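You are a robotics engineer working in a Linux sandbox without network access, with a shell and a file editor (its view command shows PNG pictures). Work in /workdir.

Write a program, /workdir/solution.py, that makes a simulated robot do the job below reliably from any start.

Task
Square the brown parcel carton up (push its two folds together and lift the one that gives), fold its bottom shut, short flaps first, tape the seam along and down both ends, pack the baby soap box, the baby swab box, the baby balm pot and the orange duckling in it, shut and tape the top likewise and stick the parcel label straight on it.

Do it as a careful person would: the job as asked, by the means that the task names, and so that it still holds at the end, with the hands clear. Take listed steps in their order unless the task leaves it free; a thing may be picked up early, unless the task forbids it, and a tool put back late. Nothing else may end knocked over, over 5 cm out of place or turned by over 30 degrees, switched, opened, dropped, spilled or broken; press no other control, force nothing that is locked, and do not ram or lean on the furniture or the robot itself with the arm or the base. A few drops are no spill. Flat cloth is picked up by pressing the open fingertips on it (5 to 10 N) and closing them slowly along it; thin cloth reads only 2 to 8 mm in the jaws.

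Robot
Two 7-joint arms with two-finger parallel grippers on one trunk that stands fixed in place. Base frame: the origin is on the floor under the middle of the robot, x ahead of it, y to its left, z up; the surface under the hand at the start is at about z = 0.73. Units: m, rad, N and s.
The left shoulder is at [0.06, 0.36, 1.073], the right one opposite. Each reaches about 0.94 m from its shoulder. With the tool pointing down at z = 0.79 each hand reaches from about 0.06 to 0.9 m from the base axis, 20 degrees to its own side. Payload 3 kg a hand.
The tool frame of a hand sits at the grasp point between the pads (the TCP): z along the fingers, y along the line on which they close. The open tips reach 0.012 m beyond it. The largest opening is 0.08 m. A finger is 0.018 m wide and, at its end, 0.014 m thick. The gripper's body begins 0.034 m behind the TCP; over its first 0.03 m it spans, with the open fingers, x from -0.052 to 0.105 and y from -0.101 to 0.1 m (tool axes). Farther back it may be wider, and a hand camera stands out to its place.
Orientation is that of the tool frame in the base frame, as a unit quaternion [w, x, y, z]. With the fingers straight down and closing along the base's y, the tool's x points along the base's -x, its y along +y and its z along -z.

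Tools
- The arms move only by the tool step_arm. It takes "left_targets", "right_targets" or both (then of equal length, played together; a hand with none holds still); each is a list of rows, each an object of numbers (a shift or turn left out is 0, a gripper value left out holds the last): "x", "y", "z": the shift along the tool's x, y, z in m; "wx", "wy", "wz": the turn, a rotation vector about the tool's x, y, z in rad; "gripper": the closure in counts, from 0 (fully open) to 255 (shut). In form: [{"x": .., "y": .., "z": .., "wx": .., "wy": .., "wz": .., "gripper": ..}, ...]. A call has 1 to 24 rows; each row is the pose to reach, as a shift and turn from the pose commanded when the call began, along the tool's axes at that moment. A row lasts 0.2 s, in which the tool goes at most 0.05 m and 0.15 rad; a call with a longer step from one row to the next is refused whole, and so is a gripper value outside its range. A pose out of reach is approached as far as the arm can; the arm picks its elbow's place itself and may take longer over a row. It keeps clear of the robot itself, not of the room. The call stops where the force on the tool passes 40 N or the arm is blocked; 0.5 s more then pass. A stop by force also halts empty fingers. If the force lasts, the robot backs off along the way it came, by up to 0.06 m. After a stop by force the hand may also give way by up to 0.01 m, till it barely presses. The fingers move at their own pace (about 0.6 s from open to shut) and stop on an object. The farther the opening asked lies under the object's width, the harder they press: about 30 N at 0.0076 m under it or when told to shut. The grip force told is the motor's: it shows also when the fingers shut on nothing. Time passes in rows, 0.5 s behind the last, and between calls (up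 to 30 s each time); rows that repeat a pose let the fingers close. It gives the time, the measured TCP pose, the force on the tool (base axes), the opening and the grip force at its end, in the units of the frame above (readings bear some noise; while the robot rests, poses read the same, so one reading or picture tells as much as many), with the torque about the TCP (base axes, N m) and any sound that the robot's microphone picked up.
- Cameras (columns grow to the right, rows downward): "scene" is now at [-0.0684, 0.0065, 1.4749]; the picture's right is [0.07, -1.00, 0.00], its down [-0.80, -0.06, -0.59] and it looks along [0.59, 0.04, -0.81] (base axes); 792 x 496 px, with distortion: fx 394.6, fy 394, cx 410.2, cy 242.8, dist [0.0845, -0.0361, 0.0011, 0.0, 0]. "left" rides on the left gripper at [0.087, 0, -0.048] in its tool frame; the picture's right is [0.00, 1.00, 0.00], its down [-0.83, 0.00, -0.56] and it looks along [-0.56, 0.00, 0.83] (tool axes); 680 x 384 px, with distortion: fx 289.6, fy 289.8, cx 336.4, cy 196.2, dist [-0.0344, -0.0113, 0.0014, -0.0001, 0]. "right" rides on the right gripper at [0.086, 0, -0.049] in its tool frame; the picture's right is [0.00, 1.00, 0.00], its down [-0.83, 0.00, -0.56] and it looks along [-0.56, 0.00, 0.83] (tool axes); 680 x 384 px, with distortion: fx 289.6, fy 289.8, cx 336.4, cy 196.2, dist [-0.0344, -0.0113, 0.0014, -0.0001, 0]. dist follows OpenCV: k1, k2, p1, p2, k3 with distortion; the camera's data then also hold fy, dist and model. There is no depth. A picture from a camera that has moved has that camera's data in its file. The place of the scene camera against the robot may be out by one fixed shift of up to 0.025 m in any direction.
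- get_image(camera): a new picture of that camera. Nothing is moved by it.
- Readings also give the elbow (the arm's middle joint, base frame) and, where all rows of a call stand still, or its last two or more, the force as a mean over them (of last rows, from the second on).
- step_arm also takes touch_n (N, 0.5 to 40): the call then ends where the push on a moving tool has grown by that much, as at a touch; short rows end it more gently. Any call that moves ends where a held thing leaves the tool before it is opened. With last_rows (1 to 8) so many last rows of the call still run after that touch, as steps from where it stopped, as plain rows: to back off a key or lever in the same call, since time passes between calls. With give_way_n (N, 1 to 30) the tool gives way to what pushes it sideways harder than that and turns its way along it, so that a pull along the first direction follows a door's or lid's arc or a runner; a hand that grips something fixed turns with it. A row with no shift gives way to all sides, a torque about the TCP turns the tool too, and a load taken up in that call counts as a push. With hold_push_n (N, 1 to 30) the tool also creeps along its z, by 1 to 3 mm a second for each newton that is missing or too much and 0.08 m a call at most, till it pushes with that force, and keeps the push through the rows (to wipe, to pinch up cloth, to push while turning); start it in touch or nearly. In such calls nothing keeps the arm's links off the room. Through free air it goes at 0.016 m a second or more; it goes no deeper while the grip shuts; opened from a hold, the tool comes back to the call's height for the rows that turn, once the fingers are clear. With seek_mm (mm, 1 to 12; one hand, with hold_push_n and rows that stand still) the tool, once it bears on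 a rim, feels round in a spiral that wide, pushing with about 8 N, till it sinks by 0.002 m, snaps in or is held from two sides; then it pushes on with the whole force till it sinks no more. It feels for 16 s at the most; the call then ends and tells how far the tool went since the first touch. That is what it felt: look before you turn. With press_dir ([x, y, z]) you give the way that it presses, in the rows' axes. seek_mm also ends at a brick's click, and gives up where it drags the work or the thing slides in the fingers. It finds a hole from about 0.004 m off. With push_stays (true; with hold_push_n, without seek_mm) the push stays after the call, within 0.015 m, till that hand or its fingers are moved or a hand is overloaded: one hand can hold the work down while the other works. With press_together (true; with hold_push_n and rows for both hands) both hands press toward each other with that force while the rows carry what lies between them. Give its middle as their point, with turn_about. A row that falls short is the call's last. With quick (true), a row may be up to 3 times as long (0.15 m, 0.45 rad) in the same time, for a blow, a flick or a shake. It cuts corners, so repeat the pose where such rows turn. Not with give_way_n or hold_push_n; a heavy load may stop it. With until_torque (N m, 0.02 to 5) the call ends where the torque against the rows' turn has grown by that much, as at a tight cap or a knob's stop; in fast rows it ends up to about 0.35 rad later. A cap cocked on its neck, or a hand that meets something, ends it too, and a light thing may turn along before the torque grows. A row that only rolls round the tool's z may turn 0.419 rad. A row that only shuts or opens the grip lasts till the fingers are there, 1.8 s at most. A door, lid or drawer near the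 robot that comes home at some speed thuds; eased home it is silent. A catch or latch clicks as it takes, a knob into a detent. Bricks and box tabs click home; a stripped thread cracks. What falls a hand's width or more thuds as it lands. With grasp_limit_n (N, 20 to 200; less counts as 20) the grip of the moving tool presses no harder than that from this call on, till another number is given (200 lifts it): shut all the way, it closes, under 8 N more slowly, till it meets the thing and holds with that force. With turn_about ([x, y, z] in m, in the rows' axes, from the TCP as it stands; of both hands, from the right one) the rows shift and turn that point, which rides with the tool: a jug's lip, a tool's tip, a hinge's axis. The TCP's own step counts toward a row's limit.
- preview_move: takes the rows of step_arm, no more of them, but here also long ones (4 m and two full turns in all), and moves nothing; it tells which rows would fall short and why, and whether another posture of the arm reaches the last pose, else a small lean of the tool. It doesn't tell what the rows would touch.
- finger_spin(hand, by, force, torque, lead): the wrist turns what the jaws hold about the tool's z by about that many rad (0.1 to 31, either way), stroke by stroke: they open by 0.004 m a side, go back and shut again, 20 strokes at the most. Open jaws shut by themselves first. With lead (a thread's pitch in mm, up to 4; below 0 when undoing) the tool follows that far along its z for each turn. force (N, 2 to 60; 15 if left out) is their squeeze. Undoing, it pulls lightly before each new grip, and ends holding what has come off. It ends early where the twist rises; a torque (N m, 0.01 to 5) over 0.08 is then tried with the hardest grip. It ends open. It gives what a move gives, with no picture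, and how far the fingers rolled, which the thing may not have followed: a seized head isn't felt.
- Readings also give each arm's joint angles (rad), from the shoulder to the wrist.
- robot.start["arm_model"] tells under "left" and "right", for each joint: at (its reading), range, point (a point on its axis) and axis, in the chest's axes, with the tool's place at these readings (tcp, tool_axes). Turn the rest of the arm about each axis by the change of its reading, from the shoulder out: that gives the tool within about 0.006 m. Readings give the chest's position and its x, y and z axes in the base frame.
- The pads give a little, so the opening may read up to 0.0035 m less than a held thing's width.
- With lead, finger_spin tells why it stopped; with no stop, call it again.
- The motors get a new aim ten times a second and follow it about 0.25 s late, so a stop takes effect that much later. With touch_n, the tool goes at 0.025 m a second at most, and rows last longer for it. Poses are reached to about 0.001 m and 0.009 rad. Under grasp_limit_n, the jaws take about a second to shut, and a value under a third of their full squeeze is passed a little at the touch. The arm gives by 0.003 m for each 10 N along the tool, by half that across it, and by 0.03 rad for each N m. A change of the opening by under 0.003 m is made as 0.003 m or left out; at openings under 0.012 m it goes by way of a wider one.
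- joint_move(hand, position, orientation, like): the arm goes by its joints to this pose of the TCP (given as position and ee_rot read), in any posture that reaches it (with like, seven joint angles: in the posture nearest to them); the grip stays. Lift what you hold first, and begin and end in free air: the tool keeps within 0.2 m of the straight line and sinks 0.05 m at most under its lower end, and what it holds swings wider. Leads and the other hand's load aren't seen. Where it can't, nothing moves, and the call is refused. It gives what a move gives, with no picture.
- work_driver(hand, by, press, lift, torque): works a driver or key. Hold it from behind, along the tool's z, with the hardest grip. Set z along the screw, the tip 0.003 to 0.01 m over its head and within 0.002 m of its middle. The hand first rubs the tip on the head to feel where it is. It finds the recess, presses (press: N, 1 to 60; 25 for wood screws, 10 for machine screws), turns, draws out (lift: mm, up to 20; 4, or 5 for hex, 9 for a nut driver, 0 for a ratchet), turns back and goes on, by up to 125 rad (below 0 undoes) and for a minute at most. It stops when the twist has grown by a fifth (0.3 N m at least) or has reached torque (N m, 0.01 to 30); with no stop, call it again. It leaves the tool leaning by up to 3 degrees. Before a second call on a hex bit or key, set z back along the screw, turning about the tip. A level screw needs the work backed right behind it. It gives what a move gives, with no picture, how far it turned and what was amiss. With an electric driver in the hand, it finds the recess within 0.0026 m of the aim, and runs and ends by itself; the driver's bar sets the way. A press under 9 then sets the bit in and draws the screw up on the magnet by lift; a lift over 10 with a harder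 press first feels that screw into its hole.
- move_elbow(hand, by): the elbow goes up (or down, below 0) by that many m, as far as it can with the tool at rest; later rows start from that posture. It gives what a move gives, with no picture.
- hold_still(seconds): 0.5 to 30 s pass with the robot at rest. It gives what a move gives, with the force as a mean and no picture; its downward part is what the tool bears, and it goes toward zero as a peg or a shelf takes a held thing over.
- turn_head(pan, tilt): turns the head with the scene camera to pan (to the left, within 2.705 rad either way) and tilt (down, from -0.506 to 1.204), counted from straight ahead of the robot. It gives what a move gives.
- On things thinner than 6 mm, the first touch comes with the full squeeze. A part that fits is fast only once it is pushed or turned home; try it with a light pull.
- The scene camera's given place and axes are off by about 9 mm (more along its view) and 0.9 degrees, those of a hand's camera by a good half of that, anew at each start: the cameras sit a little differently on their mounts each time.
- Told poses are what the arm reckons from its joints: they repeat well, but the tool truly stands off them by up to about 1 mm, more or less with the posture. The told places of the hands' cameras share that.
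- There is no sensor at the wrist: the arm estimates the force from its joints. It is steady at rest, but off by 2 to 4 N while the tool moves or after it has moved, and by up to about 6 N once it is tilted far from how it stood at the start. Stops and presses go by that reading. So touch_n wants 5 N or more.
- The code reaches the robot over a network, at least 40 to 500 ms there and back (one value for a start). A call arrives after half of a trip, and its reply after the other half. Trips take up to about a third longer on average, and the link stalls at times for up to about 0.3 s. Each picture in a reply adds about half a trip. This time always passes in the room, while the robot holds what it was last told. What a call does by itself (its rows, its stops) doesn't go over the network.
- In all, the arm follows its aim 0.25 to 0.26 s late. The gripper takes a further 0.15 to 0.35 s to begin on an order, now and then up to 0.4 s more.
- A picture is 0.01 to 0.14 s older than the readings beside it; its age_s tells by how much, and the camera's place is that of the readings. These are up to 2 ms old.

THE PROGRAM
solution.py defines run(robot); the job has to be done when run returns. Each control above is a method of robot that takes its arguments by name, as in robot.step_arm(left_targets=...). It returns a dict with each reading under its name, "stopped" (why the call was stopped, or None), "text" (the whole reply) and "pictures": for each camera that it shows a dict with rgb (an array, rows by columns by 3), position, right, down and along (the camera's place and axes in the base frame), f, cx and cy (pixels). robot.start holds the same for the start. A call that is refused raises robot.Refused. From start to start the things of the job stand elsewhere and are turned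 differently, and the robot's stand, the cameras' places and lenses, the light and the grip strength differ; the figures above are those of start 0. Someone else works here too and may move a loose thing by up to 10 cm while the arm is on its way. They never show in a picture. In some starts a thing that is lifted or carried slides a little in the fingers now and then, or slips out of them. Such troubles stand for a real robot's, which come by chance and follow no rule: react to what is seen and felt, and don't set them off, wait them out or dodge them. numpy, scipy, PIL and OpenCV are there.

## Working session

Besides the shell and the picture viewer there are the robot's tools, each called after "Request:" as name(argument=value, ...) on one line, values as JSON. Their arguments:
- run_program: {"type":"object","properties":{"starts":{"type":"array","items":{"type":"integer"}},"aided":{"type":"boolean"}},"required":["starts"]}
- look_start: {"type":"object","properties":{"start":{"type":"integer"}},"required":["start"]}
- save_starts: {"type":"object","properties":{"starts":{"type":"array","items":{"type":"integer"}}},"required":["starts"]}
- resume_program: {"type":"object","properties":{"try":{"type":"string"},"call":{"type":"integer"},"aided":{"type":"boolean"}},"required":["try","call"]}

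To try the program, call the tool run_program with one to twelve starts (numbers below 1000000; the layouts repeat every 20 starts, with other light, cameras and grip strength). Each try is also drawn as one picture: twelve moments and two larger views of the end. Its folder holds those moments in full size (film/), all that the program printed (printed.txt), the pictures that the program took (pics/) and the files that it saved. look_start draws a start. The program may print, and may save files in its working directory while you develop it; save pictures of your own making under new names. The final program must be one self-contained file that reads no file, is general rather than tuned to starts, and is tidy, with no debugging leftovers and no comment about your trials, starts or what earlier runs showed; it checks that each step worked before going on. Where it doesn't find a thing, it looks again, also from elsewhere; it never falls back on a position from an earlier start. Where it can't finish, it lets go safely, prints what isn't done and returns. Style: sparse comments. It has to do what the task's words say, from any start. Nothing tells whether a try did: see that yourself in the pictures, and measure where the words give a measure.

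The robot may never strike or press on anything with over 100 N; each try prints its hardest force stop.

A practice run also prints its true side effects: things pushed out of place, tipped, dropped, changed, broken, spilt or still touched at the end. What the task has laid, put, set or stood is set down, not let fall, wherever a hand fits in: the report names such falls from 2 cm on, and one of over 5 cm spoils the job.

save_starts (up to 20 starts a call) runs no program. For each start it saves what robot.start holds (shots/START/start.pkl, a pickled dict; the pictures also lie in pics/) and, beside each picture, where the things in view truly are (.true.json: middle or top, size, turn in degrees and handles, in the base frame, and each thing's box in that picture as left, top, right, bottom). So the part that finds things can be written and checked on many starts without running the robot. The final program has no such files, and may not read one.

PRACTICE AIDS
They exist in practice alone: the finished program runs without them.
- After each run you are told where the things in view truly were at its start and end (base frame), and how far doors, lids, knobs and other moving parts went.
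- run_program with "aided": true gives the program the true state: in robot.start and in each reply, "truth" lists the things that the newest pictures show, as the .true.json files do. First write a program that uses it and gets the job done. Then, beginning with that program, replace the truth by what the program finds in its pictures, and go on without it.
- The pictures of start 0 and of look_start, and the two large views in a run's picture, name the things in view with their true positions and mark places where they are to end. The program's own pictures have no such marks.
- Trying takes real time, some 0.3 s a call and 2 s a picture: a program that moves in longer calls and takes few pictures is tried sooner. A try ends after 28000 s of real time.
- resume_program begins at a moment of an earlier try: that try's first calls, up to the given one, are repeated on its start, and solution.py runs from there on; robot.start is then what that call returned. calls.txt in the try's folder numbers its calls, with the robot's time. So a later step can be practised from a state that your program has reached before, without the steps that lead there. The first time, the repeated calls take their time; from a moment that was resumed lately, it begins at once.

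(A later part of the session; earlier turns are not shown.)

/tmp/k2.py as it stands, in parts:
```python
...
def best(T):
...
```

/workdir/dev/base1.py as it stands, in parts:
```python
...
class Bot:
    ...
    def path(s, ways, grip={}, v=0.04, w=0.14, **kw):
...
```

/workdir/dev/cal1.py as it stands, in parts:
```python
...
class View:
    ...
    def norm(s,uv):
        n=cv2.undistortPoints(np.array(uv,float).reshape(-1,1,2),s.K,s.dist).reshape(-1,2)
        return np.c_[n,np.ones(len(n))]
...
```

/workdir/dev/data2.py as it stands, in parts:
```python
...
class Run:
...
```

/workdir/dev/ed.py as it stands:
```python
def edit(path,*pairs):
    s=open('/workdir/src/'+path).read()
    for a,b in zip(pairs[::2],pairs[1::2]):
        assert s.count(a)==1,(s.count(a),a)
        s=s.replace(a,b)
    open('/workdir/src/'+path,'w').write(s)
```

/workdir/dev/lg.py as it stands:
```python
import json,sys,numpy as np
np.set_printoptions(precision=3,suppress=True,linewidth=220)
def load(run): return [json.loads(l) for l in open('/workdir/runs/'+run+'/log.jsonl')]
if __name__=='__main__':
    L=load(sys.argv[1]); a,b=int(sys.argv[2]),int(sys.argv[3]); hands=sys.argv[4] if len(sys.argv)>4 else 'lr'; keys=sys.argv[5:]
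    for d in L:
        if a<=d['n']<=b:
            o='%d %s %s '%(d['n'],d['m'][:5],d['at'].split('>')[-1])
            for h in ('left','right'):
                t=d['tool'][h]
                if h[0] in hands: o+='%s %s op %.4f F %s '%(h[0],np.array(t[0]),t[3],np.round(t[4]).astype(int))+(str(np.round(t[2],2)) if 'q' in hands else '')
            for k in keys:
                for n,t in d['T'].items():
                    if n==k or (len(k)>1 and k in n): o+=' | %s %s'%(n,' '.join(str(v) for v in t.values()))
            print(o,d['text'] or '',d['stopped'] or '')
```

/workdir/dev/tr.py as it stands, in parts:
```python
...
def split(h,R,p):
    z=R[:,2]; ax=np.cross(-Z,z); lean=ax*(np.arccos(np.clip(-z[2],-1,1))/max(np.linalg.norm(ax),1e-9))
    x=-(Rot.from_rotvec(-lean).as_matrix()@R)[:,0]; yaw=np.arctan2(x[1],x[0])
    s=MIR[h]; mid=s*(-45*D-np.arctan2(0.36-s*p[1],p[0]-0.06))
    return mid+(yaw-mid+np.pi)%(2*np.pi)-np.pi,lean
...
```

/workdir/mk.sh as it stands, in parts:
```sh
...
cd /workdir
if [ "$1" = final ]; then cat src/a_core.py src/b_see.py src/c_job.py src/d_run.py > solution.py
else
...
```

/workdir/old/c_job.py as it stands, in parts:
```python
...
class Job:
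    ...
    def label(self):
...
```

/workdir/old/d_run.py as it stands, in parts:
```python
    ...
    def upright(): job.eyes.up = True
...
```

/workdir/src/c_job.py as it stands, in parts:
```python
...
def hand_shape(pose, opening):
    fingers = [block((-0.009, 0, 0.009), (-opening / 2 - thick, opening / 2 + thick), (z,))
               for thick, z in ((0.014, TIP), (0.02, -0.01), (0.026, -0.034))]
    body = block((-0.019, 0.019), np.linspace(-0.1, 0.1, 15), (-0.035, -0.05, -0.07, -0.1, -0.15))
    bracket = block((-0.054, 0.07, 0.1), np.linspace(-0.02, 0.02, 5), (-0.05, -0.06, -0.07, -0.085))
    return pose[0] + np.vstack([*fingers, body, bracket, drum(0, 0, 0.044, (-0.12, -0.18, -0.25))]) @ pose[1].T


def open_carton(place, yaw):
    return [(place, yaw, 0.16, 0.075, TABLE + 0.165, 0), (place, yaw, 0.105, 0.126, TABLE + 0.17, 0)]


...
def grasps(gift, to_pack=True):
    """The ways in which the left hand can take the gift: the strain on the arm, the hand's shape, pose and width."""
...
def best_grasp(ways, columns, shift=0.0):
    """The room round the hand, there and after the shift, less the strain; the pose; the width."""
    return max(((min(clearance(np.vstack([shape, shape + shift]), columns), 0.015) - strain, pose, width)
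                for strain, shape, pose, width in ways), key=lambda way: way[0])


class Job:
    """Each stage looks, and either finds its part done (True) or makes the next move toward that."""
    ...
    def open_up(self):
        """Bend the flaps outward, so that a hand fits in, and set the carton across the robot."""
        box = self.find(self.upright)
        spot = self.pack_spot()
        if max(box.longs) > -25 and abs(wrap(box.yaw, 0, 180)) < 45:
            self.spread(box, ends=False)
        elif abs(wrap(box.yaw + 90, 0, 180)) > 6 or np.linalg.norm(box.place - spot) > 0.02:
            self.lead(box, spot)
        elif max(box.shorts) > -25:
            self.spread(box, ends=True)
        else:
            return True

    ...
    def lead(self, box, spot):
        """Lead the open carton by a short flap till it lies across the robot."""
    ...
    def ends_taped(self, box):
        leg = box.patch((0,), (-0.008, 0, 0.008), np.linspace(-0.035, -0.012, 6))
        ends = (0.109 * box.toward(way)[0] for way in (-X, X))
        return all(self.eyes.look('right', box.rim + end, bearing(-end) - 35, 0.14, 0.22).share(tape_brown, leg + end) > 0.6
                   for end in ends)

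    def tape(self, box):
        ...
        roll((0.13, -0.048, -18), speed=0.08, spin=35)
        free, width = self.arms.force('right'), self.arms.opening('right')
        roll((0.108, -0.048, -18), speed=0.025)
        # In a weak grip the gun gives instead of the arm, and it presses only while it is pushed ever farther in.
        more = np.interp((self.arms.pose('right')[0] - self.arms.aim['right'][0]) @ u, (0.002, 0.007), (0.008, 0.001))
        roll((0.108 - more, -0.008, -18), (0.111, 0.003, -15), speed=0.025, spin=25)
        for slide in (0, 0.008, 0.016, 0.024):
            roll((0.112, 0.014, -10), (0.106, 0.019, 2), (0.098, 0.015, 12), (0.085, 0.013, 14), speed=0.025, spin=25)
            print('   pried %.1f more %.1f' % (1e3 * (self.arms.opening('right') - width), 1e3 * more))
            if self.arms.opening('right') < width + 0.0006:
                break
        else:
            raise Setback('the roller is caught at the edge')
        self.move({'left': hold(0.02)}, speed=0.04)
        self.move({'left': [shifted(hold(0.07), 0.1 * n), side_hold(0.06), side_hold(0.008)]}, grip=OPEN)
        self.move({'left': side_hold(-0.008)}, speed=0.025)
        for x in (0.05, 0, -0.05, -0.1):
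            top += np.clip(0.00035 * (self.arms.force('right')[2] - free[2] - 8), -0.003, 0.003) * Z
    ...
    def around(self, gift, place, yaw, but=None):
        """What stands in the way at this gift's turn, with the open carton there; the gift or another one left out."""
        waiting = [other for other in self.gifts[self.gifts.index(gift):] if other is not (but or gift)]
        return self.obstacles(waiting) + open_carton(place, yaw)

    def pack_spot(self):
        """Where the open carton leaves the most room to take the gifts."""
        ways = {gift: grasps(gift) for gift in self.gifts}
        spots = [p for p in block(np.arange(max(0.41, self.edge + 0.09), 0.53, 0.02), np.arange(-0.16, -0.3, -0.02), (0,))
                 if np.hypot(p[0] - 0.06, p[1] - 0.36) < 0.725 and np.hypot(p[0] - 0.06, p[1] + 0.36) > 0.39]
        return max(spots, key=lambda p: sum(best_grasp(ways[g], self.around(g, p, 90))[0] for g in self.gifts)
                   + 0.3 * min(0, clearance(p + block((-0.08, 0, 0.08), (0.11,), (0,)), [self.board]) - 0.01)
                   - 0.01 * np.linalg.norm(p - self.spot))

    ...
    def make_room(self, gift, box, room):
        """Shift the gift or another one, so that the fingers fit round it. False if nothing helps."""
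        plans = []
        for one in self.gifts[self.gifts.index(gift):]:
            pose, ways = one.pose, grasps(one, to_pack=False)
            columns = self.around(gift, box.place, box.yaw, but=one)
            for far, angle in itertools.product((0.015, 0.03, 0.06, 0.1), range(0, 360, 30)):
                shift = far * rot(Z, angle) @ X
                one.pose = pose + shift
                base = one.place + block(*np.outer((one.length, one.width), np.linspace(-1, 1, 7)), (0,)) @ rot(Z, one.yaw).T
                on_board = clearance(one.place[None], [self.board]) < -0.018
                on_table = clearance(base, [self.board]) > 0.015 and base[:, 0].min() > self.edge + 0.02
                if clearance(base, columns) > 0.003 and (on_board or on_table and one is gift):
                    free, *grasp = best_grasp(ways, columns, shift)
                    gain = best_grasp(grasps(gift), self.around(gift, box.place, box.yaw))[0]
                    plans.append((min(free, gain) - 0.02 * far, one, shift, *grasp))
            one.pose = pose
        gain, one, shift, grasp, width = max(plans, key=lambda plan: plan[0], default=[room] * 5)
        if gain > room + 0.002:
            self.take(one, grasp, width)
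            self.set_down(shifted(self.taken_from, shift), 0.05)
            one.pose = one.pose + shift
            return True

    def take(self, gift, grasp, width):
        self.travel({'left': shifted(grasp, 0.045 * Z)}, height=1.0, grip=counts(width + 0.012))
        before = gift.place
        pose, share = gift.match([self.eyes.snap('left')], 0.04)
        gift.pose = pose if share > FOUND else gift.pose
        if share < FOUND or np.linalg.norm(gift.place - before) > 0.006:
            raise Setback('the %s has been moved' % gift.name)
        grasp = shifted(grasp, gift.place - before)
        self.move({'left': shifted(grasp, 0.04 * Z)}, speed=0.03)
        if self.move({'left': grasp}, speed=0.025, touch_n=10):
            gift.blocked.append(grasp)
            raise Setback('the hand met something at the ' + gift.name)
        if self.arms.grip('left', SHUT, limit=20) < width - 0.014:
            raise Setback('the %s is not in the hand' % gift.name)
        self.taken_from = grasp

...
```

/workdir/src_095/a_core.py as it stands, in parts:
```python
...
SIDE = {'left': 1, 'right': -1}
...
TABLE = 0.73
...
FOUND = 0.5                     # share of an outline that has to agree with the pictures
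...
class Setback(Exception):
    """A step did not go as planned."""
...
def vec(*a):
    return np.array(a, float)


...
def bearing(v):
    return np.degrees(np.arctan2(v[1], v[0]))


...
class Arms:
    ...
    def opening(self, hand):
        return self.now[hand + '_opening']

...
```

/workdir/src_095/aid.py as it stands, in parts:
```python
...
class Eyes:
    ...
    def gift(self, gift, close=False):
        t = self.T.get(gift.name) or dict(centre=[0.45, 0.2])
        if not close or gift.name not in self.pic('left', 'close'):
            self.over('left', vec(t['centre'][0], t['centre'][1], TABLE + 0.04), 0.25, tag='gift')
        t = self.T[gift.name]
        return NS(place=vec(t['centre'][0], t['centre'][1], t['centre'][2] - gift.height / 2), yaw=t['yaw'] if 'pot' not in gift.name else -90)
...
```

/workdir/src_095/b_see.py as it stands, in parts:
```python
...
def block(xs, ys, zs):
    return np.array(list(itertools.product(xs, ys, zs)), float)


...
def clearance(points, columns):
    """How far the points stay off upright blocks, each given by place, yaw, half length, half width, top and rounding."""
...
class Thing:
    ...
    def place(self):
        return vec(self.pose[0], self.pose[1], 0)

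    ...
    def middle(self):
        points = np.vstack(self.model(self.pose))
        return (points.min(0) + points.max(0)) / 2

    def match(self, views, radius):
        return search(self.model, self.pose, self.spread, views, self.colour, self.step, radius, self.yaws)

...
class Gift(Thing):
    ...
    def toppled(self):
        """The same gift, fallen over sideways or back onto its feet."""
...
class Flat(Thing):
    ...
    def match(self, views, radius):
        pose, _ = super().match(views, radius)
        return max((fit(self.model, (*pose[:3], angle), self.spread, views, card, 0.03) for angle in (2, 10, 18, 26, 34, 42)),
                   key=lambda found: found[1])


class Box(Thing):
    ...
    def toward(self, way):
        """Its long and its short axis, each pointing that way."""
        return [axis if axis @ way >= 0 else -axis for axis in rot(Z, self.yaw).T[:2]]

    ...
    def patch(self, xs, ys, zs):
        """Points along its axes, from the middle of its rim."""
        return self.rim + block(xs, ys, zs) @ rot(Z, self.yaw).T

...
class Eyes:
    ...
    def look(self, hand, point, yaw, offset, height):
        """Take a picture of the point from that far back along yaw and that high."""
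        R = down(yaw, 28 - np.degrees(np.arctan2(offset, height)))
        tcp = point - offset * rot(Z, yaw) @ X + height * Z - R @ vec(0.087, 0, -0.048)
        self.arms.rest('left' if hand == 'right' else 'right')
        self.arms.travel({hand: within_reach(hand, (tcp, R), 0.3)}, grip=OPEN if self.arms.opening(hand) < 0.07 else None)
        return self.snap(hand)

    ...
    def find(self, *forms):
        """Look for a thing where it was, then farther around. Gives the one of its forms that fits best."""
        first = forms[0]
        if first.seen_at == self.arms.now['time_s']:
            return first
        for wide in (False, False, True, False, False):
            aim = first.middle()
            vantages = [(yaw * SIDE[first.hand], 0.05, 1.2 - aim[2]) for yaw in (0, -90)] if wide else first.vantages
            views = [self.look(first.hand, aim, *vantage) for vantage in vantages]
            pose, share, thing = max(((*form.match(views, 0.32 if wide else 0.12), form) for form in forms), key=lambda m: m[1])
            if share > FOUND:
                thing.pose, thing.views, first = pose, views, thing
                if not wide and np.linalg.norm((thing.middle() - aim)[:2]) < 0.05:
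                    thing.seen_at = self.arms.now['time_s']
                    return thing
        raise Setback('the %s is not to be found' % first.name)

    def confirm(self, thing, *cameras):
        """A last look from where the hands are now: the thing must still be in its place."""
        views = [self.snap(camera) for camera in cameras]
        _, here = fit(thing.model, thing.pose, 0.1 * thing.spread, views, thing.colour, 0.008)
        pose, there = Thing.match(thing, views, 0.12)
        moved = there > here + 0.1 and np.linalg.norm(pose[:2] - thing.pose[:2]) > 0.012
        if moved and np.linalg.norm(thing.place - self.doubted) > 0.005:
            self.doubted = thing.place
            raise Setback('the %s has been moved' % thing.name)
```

```bash
cd /workdir && tail -32 runs/095_start106/full.txt | cut -c1-200; python3 dev/lg.py 095_start106 245 260 r "blue tape gun" | cut -c1-260; ls runs/095_start106/film | head -20
```

```text
== 3 fold the bottom shut call 165 t=300
  172 find carton 0.466 -0.157 90 88 63 63 -9 -1 err 1 0 0 -2 -2 -0 -1 -1 share 0.81
  178 confirm carton 0.466 -0.157 90 88 63 63 -9 -1 err 1 0 0 -2 -2 -0 -1 -1
== 3 fold the bottom shut call 193 t=355
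  199 find carton 0.476 -0.155 89 88 87 84 45 54 err 0 -0 -0 -1 -1 -4 1 2 share 0.83
== 4 tape the bottom call 199 t=370
  205 confirm carton 0.476 -0.155 89 88 87 84 45 54 err 0 -0 -0 -1 -1 -4 1 2
== 4 tape the bottom call 209 t=392
  216 find carton 0.458 -0.176 29 89 84 80 46 54 err -0 -0 -1 0 -4 -7 1 1 share 0.75
  222 confirm carton 0.458 -0.176 29 89 84 80 46 54 err -0 -0 -1 0 -4 -7 1 1
== 4 tape the bottom call 227 t=426
  234 find carton 0.476 -0.166 29 88 82 82 52 53 err 0 -0 -1 -1 -5 -5 7 2 share 0.71
  237 find gun 0.657 -0.659 0 err 1 2 0 share 0.99
  242 confirm gun 0.657 -0.659 0 err 1 2 0
  249 confirm carton 0.476 -0.166 29 88 82 82 52 53 err 0 -0 -1 -1 -5 -5 7 2
  ! 252 seal:1263>tape:1293 ['heard: thud']
    at 252 step:1613 seal:1263 tape:1293 roll:1288 move:179
== 4 tape the bottom call 256 t=481
  261 find carton 0.475 -0.165 29 88 84 84 47 58 err 1 -0 -1 -1 -4 -4 1 6 share 0.76
    at 280 step:1613 seal:1262 take_gun:929 find2:1581 find:750
== 4 tape the bottom call 283 t=518
  287 find carton 0.475 -0.165 29 88 83 81 47 55 err 0 -0 -1 -1 -5 -7 1 2 share 0.73
    at 306 step:1613 seal:1262 take_gun:929 find2:1581 find:750
== 4 tape the bottom call 309 t=554
  313 find carton 0.475 -0.165 30 88 85 83 48 55 err 0 -0 -0 -1 -3 -5 2 2 share 0.74
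    at 332 step:1613 seal:1262 take_gun:929 find2:1581 find:750
== 4 tape the bottom call 335 t=590
  339 find carton 0.475 -0.165 29 88 84 81 47 54 err 1 -0 -1 -1 -3 -6 1 2 share 0.77
    at 358 step:1613 seal:1262 take_gun:929 find2:1581 find:750
== 4 tape the bottom call 361 t=628
  365 find carton 0.475 -0.165 30 87 83 83 50 55 err 1 0 -0 -2 -4 -5 4 3 share 0.73
    at 384 step:1613 seal:1262 take_gun:929 find2:1581 find:750
245 step_ take_gun:937 r [ 0.475 -0.628  0.859] op 0.0220 F [-2  2 -6]  | blue tape gun [0.514, -0.61, 0.859] 0.0 0  
246 joint tape:1290 r [ 0.475 -0.628  0.859] op 0.0220 F [-1  1 -5]  | blue tape gun [0.514, -0.61, 0.859] 0.0 0  
247 step_ tape:1290 r [ 0.475 -0.628  0.859] op 0.0220 F [-2  2 -5]  | blue tape gun [0.514, -0.61, 0.859] 0.0 0  
248 get_i snap:709 r [ 0.475 -0.628  0.859] op 0.0220 F [-2  2 -5]  | blue tape gun [0.514, -0.61, 0.859] 0.0 0  
249 get_i snap:709 r [ 0.475 -0.628  0.859] op 0.0220 F [-2  2 -5]  | blue tape gun [0.514, -0.61, 0.859] 0.0 0  
250 step_ tape:1292 r [ 0.475 -0.628  0.859] op 0.0220 F [-2  2 -4]  | blue tape gun [0.514, -0.61, 0.859] 0.0 0  
251 step_ tape:1293 r [ 0.69  -0.208  1.117] op 0.0220 F [ 0 -2 -4]  | blue tape gun [0.703, -0.201, 1.077] -146.0 90  
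252 step_ tape:1293 r [ 0.675 -0.109  1.093] op 0.0000 F [ 1 -1  1]  ['heard: thud'] stopped in row 5 (right hand): the held thing left the tool; the commanded pose is now the measured one
253 hold_ let_go:862 r [ 0.675 -0.109  1.093] op 0.0000 F [ 1 -1  1]   
254 step_ let_go:877 r [ 0.675 -0.109  1.093] op 0.0000 F [1 0 1]   
255 joint let_go:878 r [ 0.675 -0.109  1.093] op 0.0000 F [ 0 -1  1]  | blue tape gun [0.871, -0.016, 0.757] -101.0 176  
256 joint let_go:878 r [ 0.42 -0.62  1.12] op 0.0000 F [-1  0  0]   
257 joint look:717 r [ 0.561 -0.251  1.166] op 0.0000 F [-3 -2 -1]   
258 step_ look:717 r [ 0.561 -0.252  1.166] op 0.0800 F [-3 -2 -1]   
259 get_i snap:709 r [ 0.561 -0.252  1.166] op 0.0800 F [-3 -2 -1]   
260 joint look:717 r [ 0.39  -0.08   1.165] op 0.0800 F [-1  1  0]   
00_0s.png
01_31s.png
02_71s.png
03_116s.png
04_161s.png
05_218s.png
06_288s.png
07_358s.png
08_438s.png
09_512s.png
10_599s.png
11_665s.png
```

View /workdir/runs/095_start106/film.png

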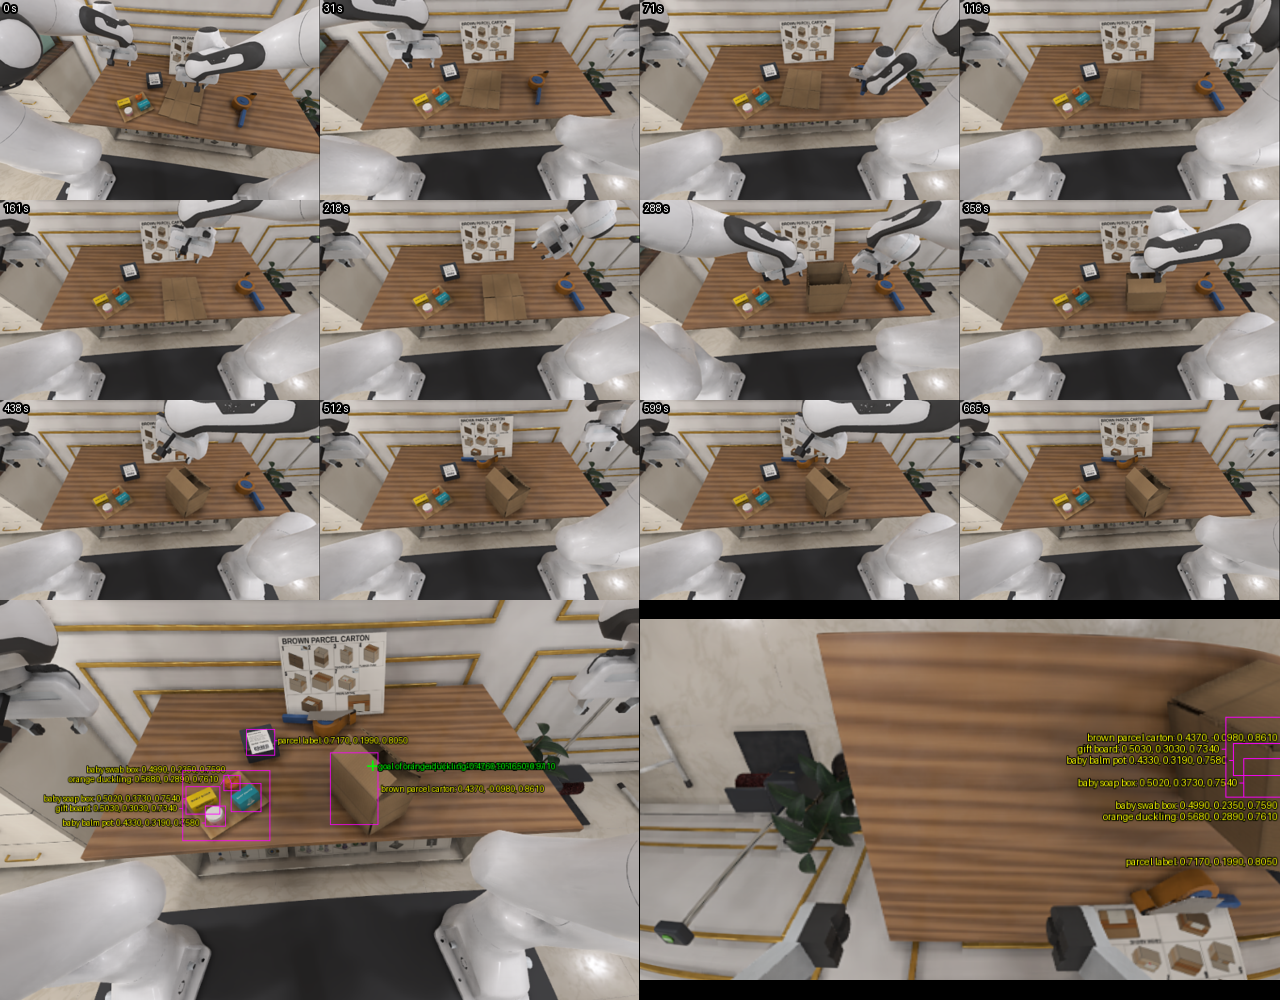

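```bash
cd /workdir && cat dev/sl.py; python3 dev/sl.py '0[6-9]*' | cut -c1-230
```

```text
"""sl.py RUNGLOB: slides of held things in the fingers, and things that moved by themselves"""
exec(open('/workdir/dev/data2.py').read())
H={'blue tape gun':('right',.0221),'baby soap box':('left',.0518),'baby swab box':('left',.0726),'baby balm pot':('left',.0499),'orange duckling':('left',.0381)}
for d in [d for p in sys.argv[1:] for d in sorted(glob.glob('/workdir/runs/'+p))]:
    L=[json.loads(l) for l in open(d+'/log.jsonl')]; o=[]
    for k,(h,w) in H.items():
        ref=None; last=None; was=0
        for e in L:
            p,q,_,op,_=e['tool'][h]; t=e['T'].get(k); R=Rotation.from_quat(q[1:]+q[:1]).as_matrix(); fn=e['at'].split('>')[-1]
            if t is None or e['m']=='get_image' and 0: continue
            c=vec(*t['centre']); rel=R.T@(c-p); held=abs(op-w)<0.004 and np.linalg.norm(rel)<0.09
            if held:
                if ref is None: ref=rel
                elif np.linalg.norm(rel-ref)>(0.007 if 'gun' in k else 0.004): o.append('%s slid %s @%d %s'%(k.split()[1],((rel-ref)*1e3).round().astype(int).tolist(),e['n'],fn)); ref=rel
                was=e['n']
            else:
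                if ref is None and last is not None and np.linalg.norm(c-last)>0.01 and e['n']-was>6 and np.linalg.norm(c-last)<0.13 and c[2]<0.77 and not any(x in e['at'] for x in ('fold','tape:','turn:','nudge')): o.append('%s moved %s @%d %s'%(k.split()[1],((c-last)*1e3).round().astype(int).tolist(),e['n'],fn))
                ref=None
            last=c
    print(d.split('/')[-1],*o,sep='; ')Traceback (most recent call last):
  File "/workdir/dev/sl.py", line 5, in <module>
    L=[json.loads(l) for l in open(d+'/log.jsonl')]; o=[]
                              ~~~~^^^^^^^^^^^^^^^^
FileNotFoundError: [Errno 2] No such file or directory: '/workdir/runs/060_start19/log.jsonl'
```

```bash
cd /workdir && tail -42 runs/095_start114/full.txt | cut -c1-170; python3 dev/lg.py 095_start114 443 452 l "orange duckling" | cut -c1-230
```

```text
  343 find carton 0.471 -0.162 269 90 -45 -42 -45 -41 err 2 -1 0 -0 -2 2 -2 2 share 0.81
== 7 pack the baby soap box call 343 t=692
  347 find soap 0.518 0.205 130 err 2 0 -0 share 1.00
  358 confirm carton 0.471 -0.162 269 90 -45 -42 -45 -41 err 2 -1 0 -0 -2 2 -2 2
== 7 pack the baby soap box call 363 t=730
== 8 pack the baby swab box call 367 t=735
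  373 find carton 0.471 -0.162 269 90 -46 -41 -45 -41 err 1 -1 0 -0 -2 2 -2 2 share 0.83
  377 find swab 0.501 0.343 140 err 1 -0 0 share 1.00
  389 confirm carton 0.471 -0.162 269 90 -46 -41 -45 -41 err 1 -1 0 -0 -2 2 -2 2
== 8 pack the baby swab box call 394 t=789
== 9 pack the baby balm pot call 398 t=794
  404 find carton 0.471 -0.162 270 90 -46 -42 -45 -41 err 2 -2 1 -1 -3 2 -2 2 share 0.80
  408 find pot 0.578 0.269 2 err 1 -0 0 share 1.00
  419 confirm carton 0.471 -0.162 270 90 -46 -42 -45 -41 err 2 -2 1 -1 -3 2 -2 2
== 9 pack the baby balm pot call 424 t=843
== 10 pack the orange duckling call 428 t=847
  434 find carton 0.471 -0.162 270 90 -46 -41 -45 -41 err 1 -2 1 -0 -2 2 -1 2 share 0.82
  438 find duckling 0.440 0.279 154 err 1 -1 -2 share 0.98
  ! 447 pack:1362 ['heard: thud']
    at 447 step:1613 <lambda>:855 pack:1362 carry:200 move:179
== 10 pack the orange duckling call 450 t=885
  459 find carton 0.470 -0.163 270 90 -46 -41 -45 -41 err 1 -3 1 -0 -2 2 -1 2 share 0.81
  475 find duckling 0.595 -0.057 110 err -1 1 3 tilt 119 share 0.92
    at 478 step:1613 <lambda>:855 pack:1354 make_room:1387 take:1393 travel:215 move:179
== 10 pack the orange duckling call 481 t=937
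  490 find carton 0.467 -0.163 270 90 -47 -41 -44 -73 err 1 -3 0 -0 -3 3 -1 2 share 0.81
  494 find duckling 0.594 -0.060 107 err -2 -2 0 tilt 119 share 0.64
    at 497 step:1613 <lambda>:855 pack:1354 make_room:1387 take:1393 travel:215 move:179
== 10 pack the orange duckling call 500 t=975
  509 find carton 0.463 -0.166 272 90 -45 -41 -43 -76 err 1 -2 0 -0 -2 3 -0 1 share 0.77
  513 find duckling 0.594 -0.058 110 err -2 -0 3 tilt 119 share 0.67
    at 516 step:1613 <lambda>:855 pack:1354 make_room:1387 take:1393 travel:215 move:179
== 10 pack the orange duckling call 519 t=1013
  528 find carton 0.438 -0.184 281 90 -46 -39 -42 -79 err 1 -3 -0 -0 -3 4 0 2 share 0.78
  532 find duckling 0.595 -0.059 109 err -1 -1 2 tilt 119 share 0.91
    at 535 step:1613 <lambda>:855 pack:1356 take:1393 travel:215 move:179
== 10 pack the orange duckling call 538 t=1057
  547 find carton 0.435 -0.192 285 90 -47 -40 -43 -79 err 1 -2 -0 -0 -3 3 -1 2 share 0.80
  551 find duckling 0.594 -0.059 109 err -2 -1 2 tilt 119 share 0.94
  562 confirm carton 0.435 -0.192 285 90 -47 -40 -43 -79 err 39 28 -10 -0 -3 3 -1 4
    at 562 step:1613 <lambda>:855 pack:1363 confirm2:1587 confirm:760
  ! 565 let_go:869>set_down:1409 ['heard: thud']
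443 step_ take:1400 l [0.442 0.28  0.797] op 0.0519 F [0 0 0]  | orange duckling [0.439, 0.28, 0.761] -24.0 0  
444 step_ take:1401 l [0.442 0.28  0.757] op 0.0519 F [1 0 1]  | orange duckling [0.439, 0.28, 0.761] -24.0 0  
445 step_ take:1404 l [0.442 0.28  0.757] op 0.0383 F [1 0 0]  | orange duckling [0.44, 0.281, 0.761] -24.0 0  
446 step_ pack:1362 l [0.442 0.28  0.981] op 0.0383 F [1 0 0]  | orange duckling [0.44, 0.28, 0.985] -24.0 0  
447 step_ pack:1362 l [0.47  0.075 0.98 ] op 0.0325 F [-1  0  1]  | orange duckling [0.57, -0.017, 0.762] -164.0 106 ['heard: thud'] stopped in row 12 (left hand): the held thing left the tool; the commanded pose is now the measur
448 hold_ let_go:862 l [0.47  0.075 0.98 ] op 0.0009 F [-1  1  1]  | orange duckling [0.596, -0.058, 0.744] 107.0 119  
449 step_ let_go:877 l [0.469 0.074 1.08 ] op 0.0000 F [-1  1  0]  | orange duckling [0.596, -0.058, 0.744] 107.0 119  
450 joint let_go:878 l [0.42  0.501 1.12 ] op 0.0000 F [-1  0  0]  | orange duckling [0.596, -0.058, 0.744] 107.0 119  
451 joint look:717 l [ 0.458 -0.139  1.08 ] op 0.0000 F [-1  1  0]  | orange duckling [0.596, -0.058, 0.744] 107.0 119  
452 step_ look:717 l [ 0.47  -0.153  1.007] op 0.0795 F [0 1 0]  | orange duckling [0.596, -0.058, 0.744] 107.0 119  
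```

```bash
cd /workdir && cat > dev/sl2.py <<'E'
"""sl2.py: every event in which a held thing left the fingers"""
import glob,json,sys,os
N={'right':['blue tape gun'],'left':['baby soap box','baby swab box','baby balm pot','orange duckling']}
for d in sorted(glob.glob('/workdir/runs/'+(sys.argv[1] if len(sys.argv)>1 else '*'))):
    if not os.path.exists(d+'/log.jsonl'): continue
    L=[json.loads(l) for l in open(d+'/log.jsonl')]; T={}
    for i,e in enumerate(L):
        if e.get('stopped') and 'left the tool' in e['stopped'] and 'lay_label' not in e['at']:
            h='left' if 'left hand' in e['stopped'] else 'right'; p=e['tool'][h][0]
            c=[k for k in N[h] if k in T]
            if not c: continue
            q=L[i-1]['tool'][h][0]; k=min(c,key=lambda k:sum((a-b)**2 for a,b in zip(T[k]['centre'],q)))
            after=next((x['T'][k] for x in L[i+2:] if k in x['T']),{})
            print(d.split('/')[-1],e['n'],e['at'].split('>')[-1],k.split()[1],'hand',[round(x,2) for x in p],'->',after.get('centre'),after.get('yaw'),after.get('tilt'))
        T.update(e['T'])
E
python3 dev/sl2.py; ls runs | grep -c . ; ls runs | sed 's/.*start//' | sort -nu | tr '\n' ' '
```

```text
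079_start45 449 pack:1268 duckling hand [0.48, 0.21, 0.82] -> [0.474, 0.214, 0.761] 153.0 0
079_start45 473 pack:1268 duckling hand [0.48, -0.01, 1.0] -> [0.47, 0.249, 0.761] 121.0 75
087_start63 234 put_gun:906 tape hand [0.47, -0.61, 0.86] -> [0.546, -0.604, 0.759] 5.0 0
087_start63 355 pack:1318 soap hand [0.33, 0.27, 0.86] -> [0.328, 0.264, 0.754] 48.0 0
089_start45 557 tape:1289 tape hand [0.52, -0.56, 0.91] -> [0.473, -0.603, 0.759] 10.0 0
090_start95 252 put_gun:939 tape hand [0.48, -0.63, 0.86] -> [0.534, -0.65, 0.759] -2.0 0
090_start95 685 take_gun:935 tape hand [0.48, -0.65, 0.83] -> [0.517, -0.645, 0.759] 14.0 0
090_start95 699 take_gun:935 tape hand [0.48, -0.67, 0.86] -> [0.508, -0.695, 0.759] 24.0 0
090_start96 448 pack:1353 balm hand [0.43, 0.26, 0.9] -> [0.429, 0.262, 0.758] -163.0 0
090_start96 473 pack:1353 balm hand [0.43, -0.02, 0.98] -> [0.472, 0.043, 0.75] 120.0 180
090_start98 224 take_gun:935 tape hand [0.47, -0.63, 0.83] -> [0.506, -0.619, 0.759] 6.0 0
093_start81 254 put_gun:941 tape hand [0.5, -0.6, 1.01] -> [0.471, -0.487, 0.779] -13.0 90
095_start106 43 put_gun:941 tape hand [0.49, -0.57, 0.85] -> [0.548, -0.57, 0.759] -7.0 0
095_start106 252 tape:1293 tape hand [0.67, -0.11, 1.09] -> [0.871, -0.016, 0.757] -101.0 176
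095_start114 447 pack:1362 duckling hand [0.47, 0.07, 0.98] -> [0.596, -0.058, 0.744] 107.0 119
095_start114 565 set_down:1409 duckling hand [0.59, -0.06, 0.83] -> [0.634, -0.283, 0.744] -174.0 119
134
0 1 2 5 10 11 12 17 19 25 41 42 45 49 53 55 57 58 61 63 64 66 67 68 70 71 81 88 89 93 94 95 96 98 100 102 103 105 106 107 112 114 117 119 123 
```

```bash
cd /workdir && cat dev/ed.py && python3 - <<'E'
import sys; sys.path.insert(0,'dev')
from ed import edit
edit('b_see.py',
'''        """Look for a thing where it was, then farther around. Gives the one of its forms that fits best."""
        first = forms[0]
        if first.seen_at == self.arms.now['time_s']:
            return first
        for wide in (False, False, True, False, False):
            aim = first.middle()
            vantages = [(yaw * SIDE[first.hand], 0.05, 1.2 - aim[2]) for yaw in (0, -90)] if wide else first.vantages
            views = [self.look(first.hand, aim, *vantage) for vantage in vantages]
            pose, share, thing = max(((*form.match(views, 0.32 if wide else 0.12), form) for form in forms), key=lambda m: m[1])
            if share > FOUND:
                thing.pose, thing.views, first = pose, views, thing
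                if not wide and np.linalg.norm((thing.middle() - aim)[:2]) < 0.05:
                    thing.seen_at = self.arms.now['time_s']
                    return thing
        raise Setback('the %s is not to be found' % first.name)
''',
'''        """Look for a thing where it was, then all over the table. Gives the one of its forms that fits best."""
        first, side = forms[0], SIDE[forms[0].hand]
        if first.seen_at == self.arms.now['time_s']:
            return first
        last, wide = first.pose[:2].copy(), False
        elsewhere = [last, last, (0.62, -0.1), (0.4, 0.1 * side), (0.6, 0.4 * side), last]
        for _ in range(12):
            aim = first.middle()
            vantages = [(yaw * side, 0.05, 1.2 - aim[2]) for yaw in (0, -90)] if wide else first.vantages
            views = [self.look(first.hand, aim, *vantage) for vantage in vantages]
            pose, share, thing = max(((*form.match(views, 0.32 if wide else 0.12), form) for form in forms), key=lambda m: m[1])
            if share > FOUND:
                thing.pose, thing.views, first = pose, views, thing
                if not wide and np.linalg.norm((thing.middle() - aim)[:2]) < 0.05:
                    thing.seen_at = self.arms.now['time_s']
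                    return thing
                wide = False
                continue
            for form in forms:
                form.pose[:2] = elsewhere[0]
            wide, elsewhere = len(elsewhere) < 6, elsewhere[1:]
            if not elsewhere:
                break
        raise Setback('the %s is not to be found' % first.name)
''')
edit('c_job.py',
'''        leg = box.patch((0,), (-0.008, 0, 0.008), np.linspace(-0.035, -0.012, 6))
        ends = (0.109 * box.toward(way)[0] for way in (-X, X))
        return all(self.eyes.look('right', box.rim + end, bearing(-end) - 35, 0.14, 0.22).share(tape_brown, leg + end) > 0.6
                   for end in ends)
''',
'''        """The tape is glossy and may not show from one side."""
        leg = box.patch((0,), (-0.008, 0, 0.008), np.linspace(-0.035, -0.012, 6))
        ends = (0.109 * box.toward(way)[0] for way in (-X, X))
        return all(any(self.eyes.look(hand, box.rim + end, bearing(-end) + turn, 0.14, height).share(tape_brown, leg + end) > 0.6
                       for hand, turn, height in (('right', -35, 0.22), ('left', 15, 0.17))) for end in ends)
''',
'''            print('   pried %.1f more %.1f' % (1e3 * (self.arms.opening('right') - width), 1e3 * more))
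''','',
'''        spot = self.pack_spot()
''','''        spot = self.pack_spot(self.gifts)
''',
'''    def pack_spot(self):
        """Where the open carton leaves the most room to take the gifts."""
        ways = {gift: grasps(gift) for gift in self.gifts}
        spots = [p for p in block(np.arange(max(0.41, self.edge + 0.09), 0.53, 0.02), np.arange(-0.16, -0.3, -0.02), (0,))
                 if np.hypot(p[0] - 0.06, p[1] - 0.36) < 0.725 and np.hypot(p[0] - 0.06, p[1] + 0.36) > 0.39]
        return max(spots, key=lambda p: sum(best_grasp(ways[g], self.around(g, p, 90))[0] for g in self.gifts)
''',
'''    def pack_spot(self, gifts):
        """Where the open carton leaves the most room to take these gifts."""
        ways = {gift: grasps(gift) for gift in gifts}
        spots = [p for p in block(np.arange(max(0.41, self.edge + 0.09), 0.53, 0.02), np.arange(-0.16, -0.3, -0.02), (0,))
                 if np.hypot(p[0] - 0.06, p[1] - 0.36) < 0.725 and np.hypot(p[0] - 0.06, p[1] + 0.36) > 0.39]
        return max(spots, key=lambda p: sum(best_grasp(ways[g], self.around(g, p, 90))[0] for g in gifts)
''')
E
sed -n 1,40p dev/dry.py; cat dev/gs.py | head -30
```

```text
def edit(path,*pairs):
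    s=open('/workdir/src/'+path).read()
    for a,b in zip(pairs[::2],pairs[1::2]):
        assert s.count(a)==1,(s.count(a),a)
        s=s.replace(a,b)
    open('/workdir/src/'+path,'w').write(s)
"""dry run of the job on the layouts: reach, joint margins, gaps between the arms.  dry.py LAYOUTS [function names]"""
import sys,traceback,numpy as np
sys.path.insert(0,'/workdir/dev')
K={}; exec(open('/workdir/dev/kin.py').read().split("if __name__")[0],K)
for f in ('a_core','b_see','c_job'): exec(compile(open('/workdir/src/%s.py'%f).read(),f,'exec'))
exec(open('/workdir/dev/lay20.py').read()); from coll import gaps
EDGE=[.236,.236,.386,.236,.336,.236,.336,.286,.286,.236,.386,.236,.286,.236,.336,.336,.286,.336,.236,.286]
END={0:-.77,1:-.97,2:-.97,10:-.97,12:-.87,17:-.77,19:-.87,5:-.87}
REL={'baby soap box':(-0.043,-0.056,84),'baby swab box':(0.046,0.051,94),'baby balm pot':(0.045,-0.056,0),'orange duckling':(-0.043,0.052,-70)}
ONLY=sys.argv[2:]; import os; MOVE=eval(os.environ.get('MOVE','None'))
class Mock:
    class Refused(Exception): pass
    def __init__(s):
        s.q={h:K['ARM'][h].at.copy() for h in SIDE}; s.P={h:K['ARM'][h].fk(s.q[h])[:2] for h in SIDE}; s.op=dict(left=.08,right=.08); s.start=s.reply(); s.W={}
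    def reply(s):
        r=dict(text='',stopped=None,time_s=0)
        for h in SIDE:
            x,y,z,w=Rotation.from_matrix(s.P[h][1]).as_quat()
            r.update({h+'_position':list(s.P[h][0]),h+'_ee_rot':[w,x,y,z],h+'_joint angles':list(s.q[h]),h+'_opening':s.op[h],h+'_wrist_force':[0,0,0],h+'_grip_force':0})
        return r
    def where(s):
        fs=[f for f in traceback.extract_stack() if f.name in dir(Job)]; return fs[-1].name,fs[-1].lineno,[f.name for f in fs]
    def bad(s,key,v,*info):
        k=(s.stage,s.at[0])+key
        if v>s.W.get(k,(0,))[0]: s.W[k]=(v,s.at[1])+info
    def go(s,h,p,R,q,it):
        q,e,m,P=K['ARM'][h].ik(p,R,q,it); s.q[h]=q; s.P[h]=(p,R); d=np.linalg.norm(P[5]-P[1]); pp=p.round(2).tolist()
        if e>0.002: s.bad((h[0],'err'),round(e,3),pp,q.round(1).tolist())
        elif m<0.1: s.bad((h[0],'lim'),round(0.1-m,2)+.001,pp,q.round(1).tolist())
        if d>0.712: s.bad((h[0],'far'),round(d,3),pp)
    def gap(s):
        G=gaps(K['ARM'],s.q['left'],s.q['right'])[0]
        if G[0]<0.035: s.bad(('gap',),round(0.035-G[0],3),G)
    def hit(s):
        J=s.J; l=J.label; C={}
        if s.stage==0: return
        if s.at[0]!='lay_label': C['feeder']=J.obstacles([])
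        if s.stage<7: C['gifts']=[g.column() for g in J.gifts]
        if 0 and s.poster: C['poster']=[(vec(*s.poster['centre'][:2],0),s.poster['yaw'],0.18,0.025,1.0,0)]
        if not J.armed and 'gun' not in s.at[0]: C['gun']=[(J.gun.place+rot(Z,J.gun.yaw)@vec(-.141,.05,0),J.gun.yaw,.155,.065,TABLE+.06,0)]
"""gs.py RUNGLOBS: jumps of the gun in the hand"""
import sys,glob,json
exec(open('/workdir/src/a_core.py').read())
for d in [d for p in sys.argv[1:] for d in sorted(glob.glob('/workdir/runs/'+p))]:
    o=[]; last=None
    for e in map(json.loads,open(d+'/log.jsonl')):
        p,q,_,op,F=e['tool']['right']; R=Rotation.from_quat(q[1:]+q[:1]).as_matrix()@down(0,-18).T; t=e['T'].get('blue tape gun')
        if abs(op-0.0225)>0.002: last=None; continue
        if not t: continue
        r=R.T@(vec(*t['centre'])-p)*1e3
        if np.linalg.norm(r)>90: continue
        if last is not None and np.linalg.norm(r-last)>3.8: o.append('%d %s %s'%(e['n'],e['at'].split('>')[-1],(r-last).round().astype(int)))
        last=r
    if o: print(d[-11:],*o,sep='; ')
```

```bash
cd /workdir && python3 - <<'E'
import sys; sys.path.insert(0,'dev')
from ed import edit
s=open('src/b_see.py').read()
a=s.index('        """Look for a thing where it was'); b=s.index('    def confirm(')
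s=s[:a]+'''        """Look for a thing where it was, then all over the table. Gives the one of its forms that fits best."""
        first, hand = forms[0], forms[0].hand
        if first.seen_at == self.arms.now['time_s']:
            return first
        for wide in (False, False, True, False, False):
            aim = first.middle()
            if wide:
                views = [self.look(hand, vec(x, y, TABLE), yaw * SIDE[hand], 0.05, 0.47)
                         for x, y in (aim[:2], (0.62, -0.08)) for yaw in (0, -90)]
            else:
                views = [self.look(hand, aim, *vantage) for vantage in first.vantages]
            pose, share, thing = max(((*form.match(views, 0.65 if wide else 0.12), form) for form in forms), key=lambda m: m[1])
            if share > (0.3 if wide else FOUND):
                thing.pose, thing.views, first = pose, views, thing
                if not wide and np.linalg.norm((thing.middle() - aim)[:2]) < 0.05:
                    thing.seen_at = self.arms.now['time_s']
                    return thing
        raise Setback('the %s is not to be found' % first.name)

'''+s[b:]
open('src/b_see.py','w').write(s)
edit('c_job.py',
'''        """Shift the gift or another one, so that the fingers fit round it. False if nothing helps."""
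        plans = []
''',
'''        """Shift the carton, the gift or another one, so that the fingers fit round it. False if nothing helps."""
        spot = self.pack_spot([gift])
        if best_grasp(grasps(gift), self.around(gift, spot, 90))[0] > room + 0.005 and np.linalg.norm(spot - box.place) > 0.015:
            self.lead(box, spot)
            return True
        plans = []
''',
'''    def take(self, gift, grasp, width):
''',
'''    def take(self, gift, grasp, width):
        if clearance(hand_shape(grasp, width + 0.012), open_carton(self.upright.place, self.upright.yaw)) < -0.005:
            raise Setback('the %s lies too near the carton' % gift.name)
''')
E
ls runs/095_start114/state_10* runs/095_start102/state_12* | head; cat > /tmp/t1.py <<'E'
exec(open('/workdir/dev/data2.py').read())
r=Run('095_start114')
class R:
    start={h+k:v for h in SIDE for k,v in (('_position',[0,0,0]),('_ee_rot',[1,0,0,0]))}
j=Job(R); st=pickle.load(open(r.d+'/state_10_450.pkl','rb')); j.__dict__.update(st['attrs']); j.label.pose=st['poses']['label']; j.upright.pose=st['poses']['upright']
for g in j.gifts: g.pose=st['poses'][g.name]; g.board=j.board
print(j.edge,j.board)
g=j.gifts[3]=j.gifts[3].toppled(); box=j.upright
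import time
for y in (0.06,0.03,0,-0.03,-0.06,-0.1,-0.15,-0.2,-0.25,-0.3):
    o=''
    for x in np.arange(0.30,0.76,0.05):
        w=[]
        for yaw in (20,110):
            g.pose=vec(x,y,yaw)
            if clearance(g.place[None],[(box.place,90,0.108,0.078,1,0)])<0.02: w.append(None); continue
            room=best_grasp(grasps(g),j.around(g,box.place,90))[0]; sp=j.pack_spot([g]); r2=best_grasp(grasps(g),j.around(g,sp,90))[0]; w.append((room,r2))
        o+=' | '+' '.join('   --  ' if a is None else '%3.0f>%3.0f'%(a[0]*1e3,a[1]*1e3) for a in w)
    print('%5.2f'%y,o)
E
python3 /tmp/t1.py
```

```text
runs/095_start102/state_12_1027.pkl
runs/095_start102/state_12_1086.pkl
runs/095_start102/state_12_1145.pkl
runs/095_start102/state_12_1204.pkl
runs/095_start102/state_12_1263.pkl
runs/095_start102/state_12_1322.pkl
runs/095_start102/state_12_1381.pkl
runs/095_start102/state_12_552.pkl
runs/095_start102/state_12_563.pkl
runs/095_start102/state_12_614.pkl
0.336 (array([0.509, 0.274, 0.   ]), 46.329063415527344, 0.09627343606948852, 0.10561627042293548, 0.738, 0)
 0.06  |  12> 15   9> 15 |   5> 15  -8> 15 | -32> 15 -24> 15 | -32> 15 -27> 15 | -18> 15 -29> 15 |  15> 15 -14> 15 |  15> 15  -3> 15 |  15> 15   6> 15 |  15> 15  11> 11 |  15> 15  -4> -4
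 0.03  |   9> 15 -13> 15 | -16> 15 -18> 13 | -41> 15 -47> -1 | -62> 15 -55> -1 | -22> 15 -49> -1 | -10> 15 -22> -1 |  -3> 15 -20> 15 |  15> 15  -9> 15 |  15> 15   3>  3 |  15> 15  -5> -5
 0.00  |   9> 15 -19> 15 | -36> 14 -30> -1 | -50>-12 -53> -9 | -68>-14 -74>-12 | -42> 15 -62>-10 | -40> 15 -50> -2 | -12> 15 -36>  4 |  15> 15 -18> 15 |   5> 15  -3> -3 |  15> 15  -4> -4
-0.03  |   9> 15 -18>  8 | -41> 14 -54> -5 | -71>-25 -63>-30 | -73>-28 -74>-39 | -64> -3 -71>-25 | -56>  8 -74> -1 | -17> 15 -59> -0 |  -5> 15 -24>  7 |  -6> 15  -9> -2 |  15> 15  -3> -3
-0.06  |  -3> 15 -17> -3 | -41> 11 -65>-11 |    --      --   |    --      --   |    --      --   |    --      --   | -45> 13 -67>-17 | -21>  9 -53>  0 |  -6> 15 -18> -1 |  15> 15  -2> -2
-0.10  | -27> 15 -34>  1 | -47>-11 -63>-19 |    --      --   |    --      --   |    --      --   |    --      --   | -61> -7 -90>-33 | -34> -2 -63>-14 |  -6> 15 -26>  0 |   5>  5  -3> -3
-0.15  | -27> 15 -60> -4 | -63>-21 -80>-42 |    --      --   |    --      --   |    --      --   |    --      --   | -74>-34 -107>-61 | -35> -6 -73>-24 | -15>  7 -32>  2 | -11>-11 -15>-15
-0.20  | -27> 15 -57> -1 | -63>-21 -99>-51 |    --      --   |    --      --   |    --      --   |    --      --   | -71>-41 -92>-72 | -46>-21 -72>-34 | -32>-10 -41> -7 | -27>-27 -28>-28
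-0.25  | -23> 15 -49>  2 | -60>-20 -63>-45 |    --      --   |    --      --   |    --      --   |    --      --   | -74>-55 -68>-51 | -64>-40 -63>-41 | -50>-28 -55>-22 | -45>-45 -41>-41
-0.30  | -10> 15 -26>  6 | -26> -7 -58>-31 | -58>-20 -75>-57 | -62>-57 -74>-72 | -81>-66 -79>-66 | -93>-69 -65>-53 | -84>-47 -63>-38 | -62>-59 -57>-44 | -69>-46 -62>-37 | -62>-62 -56>-56
```

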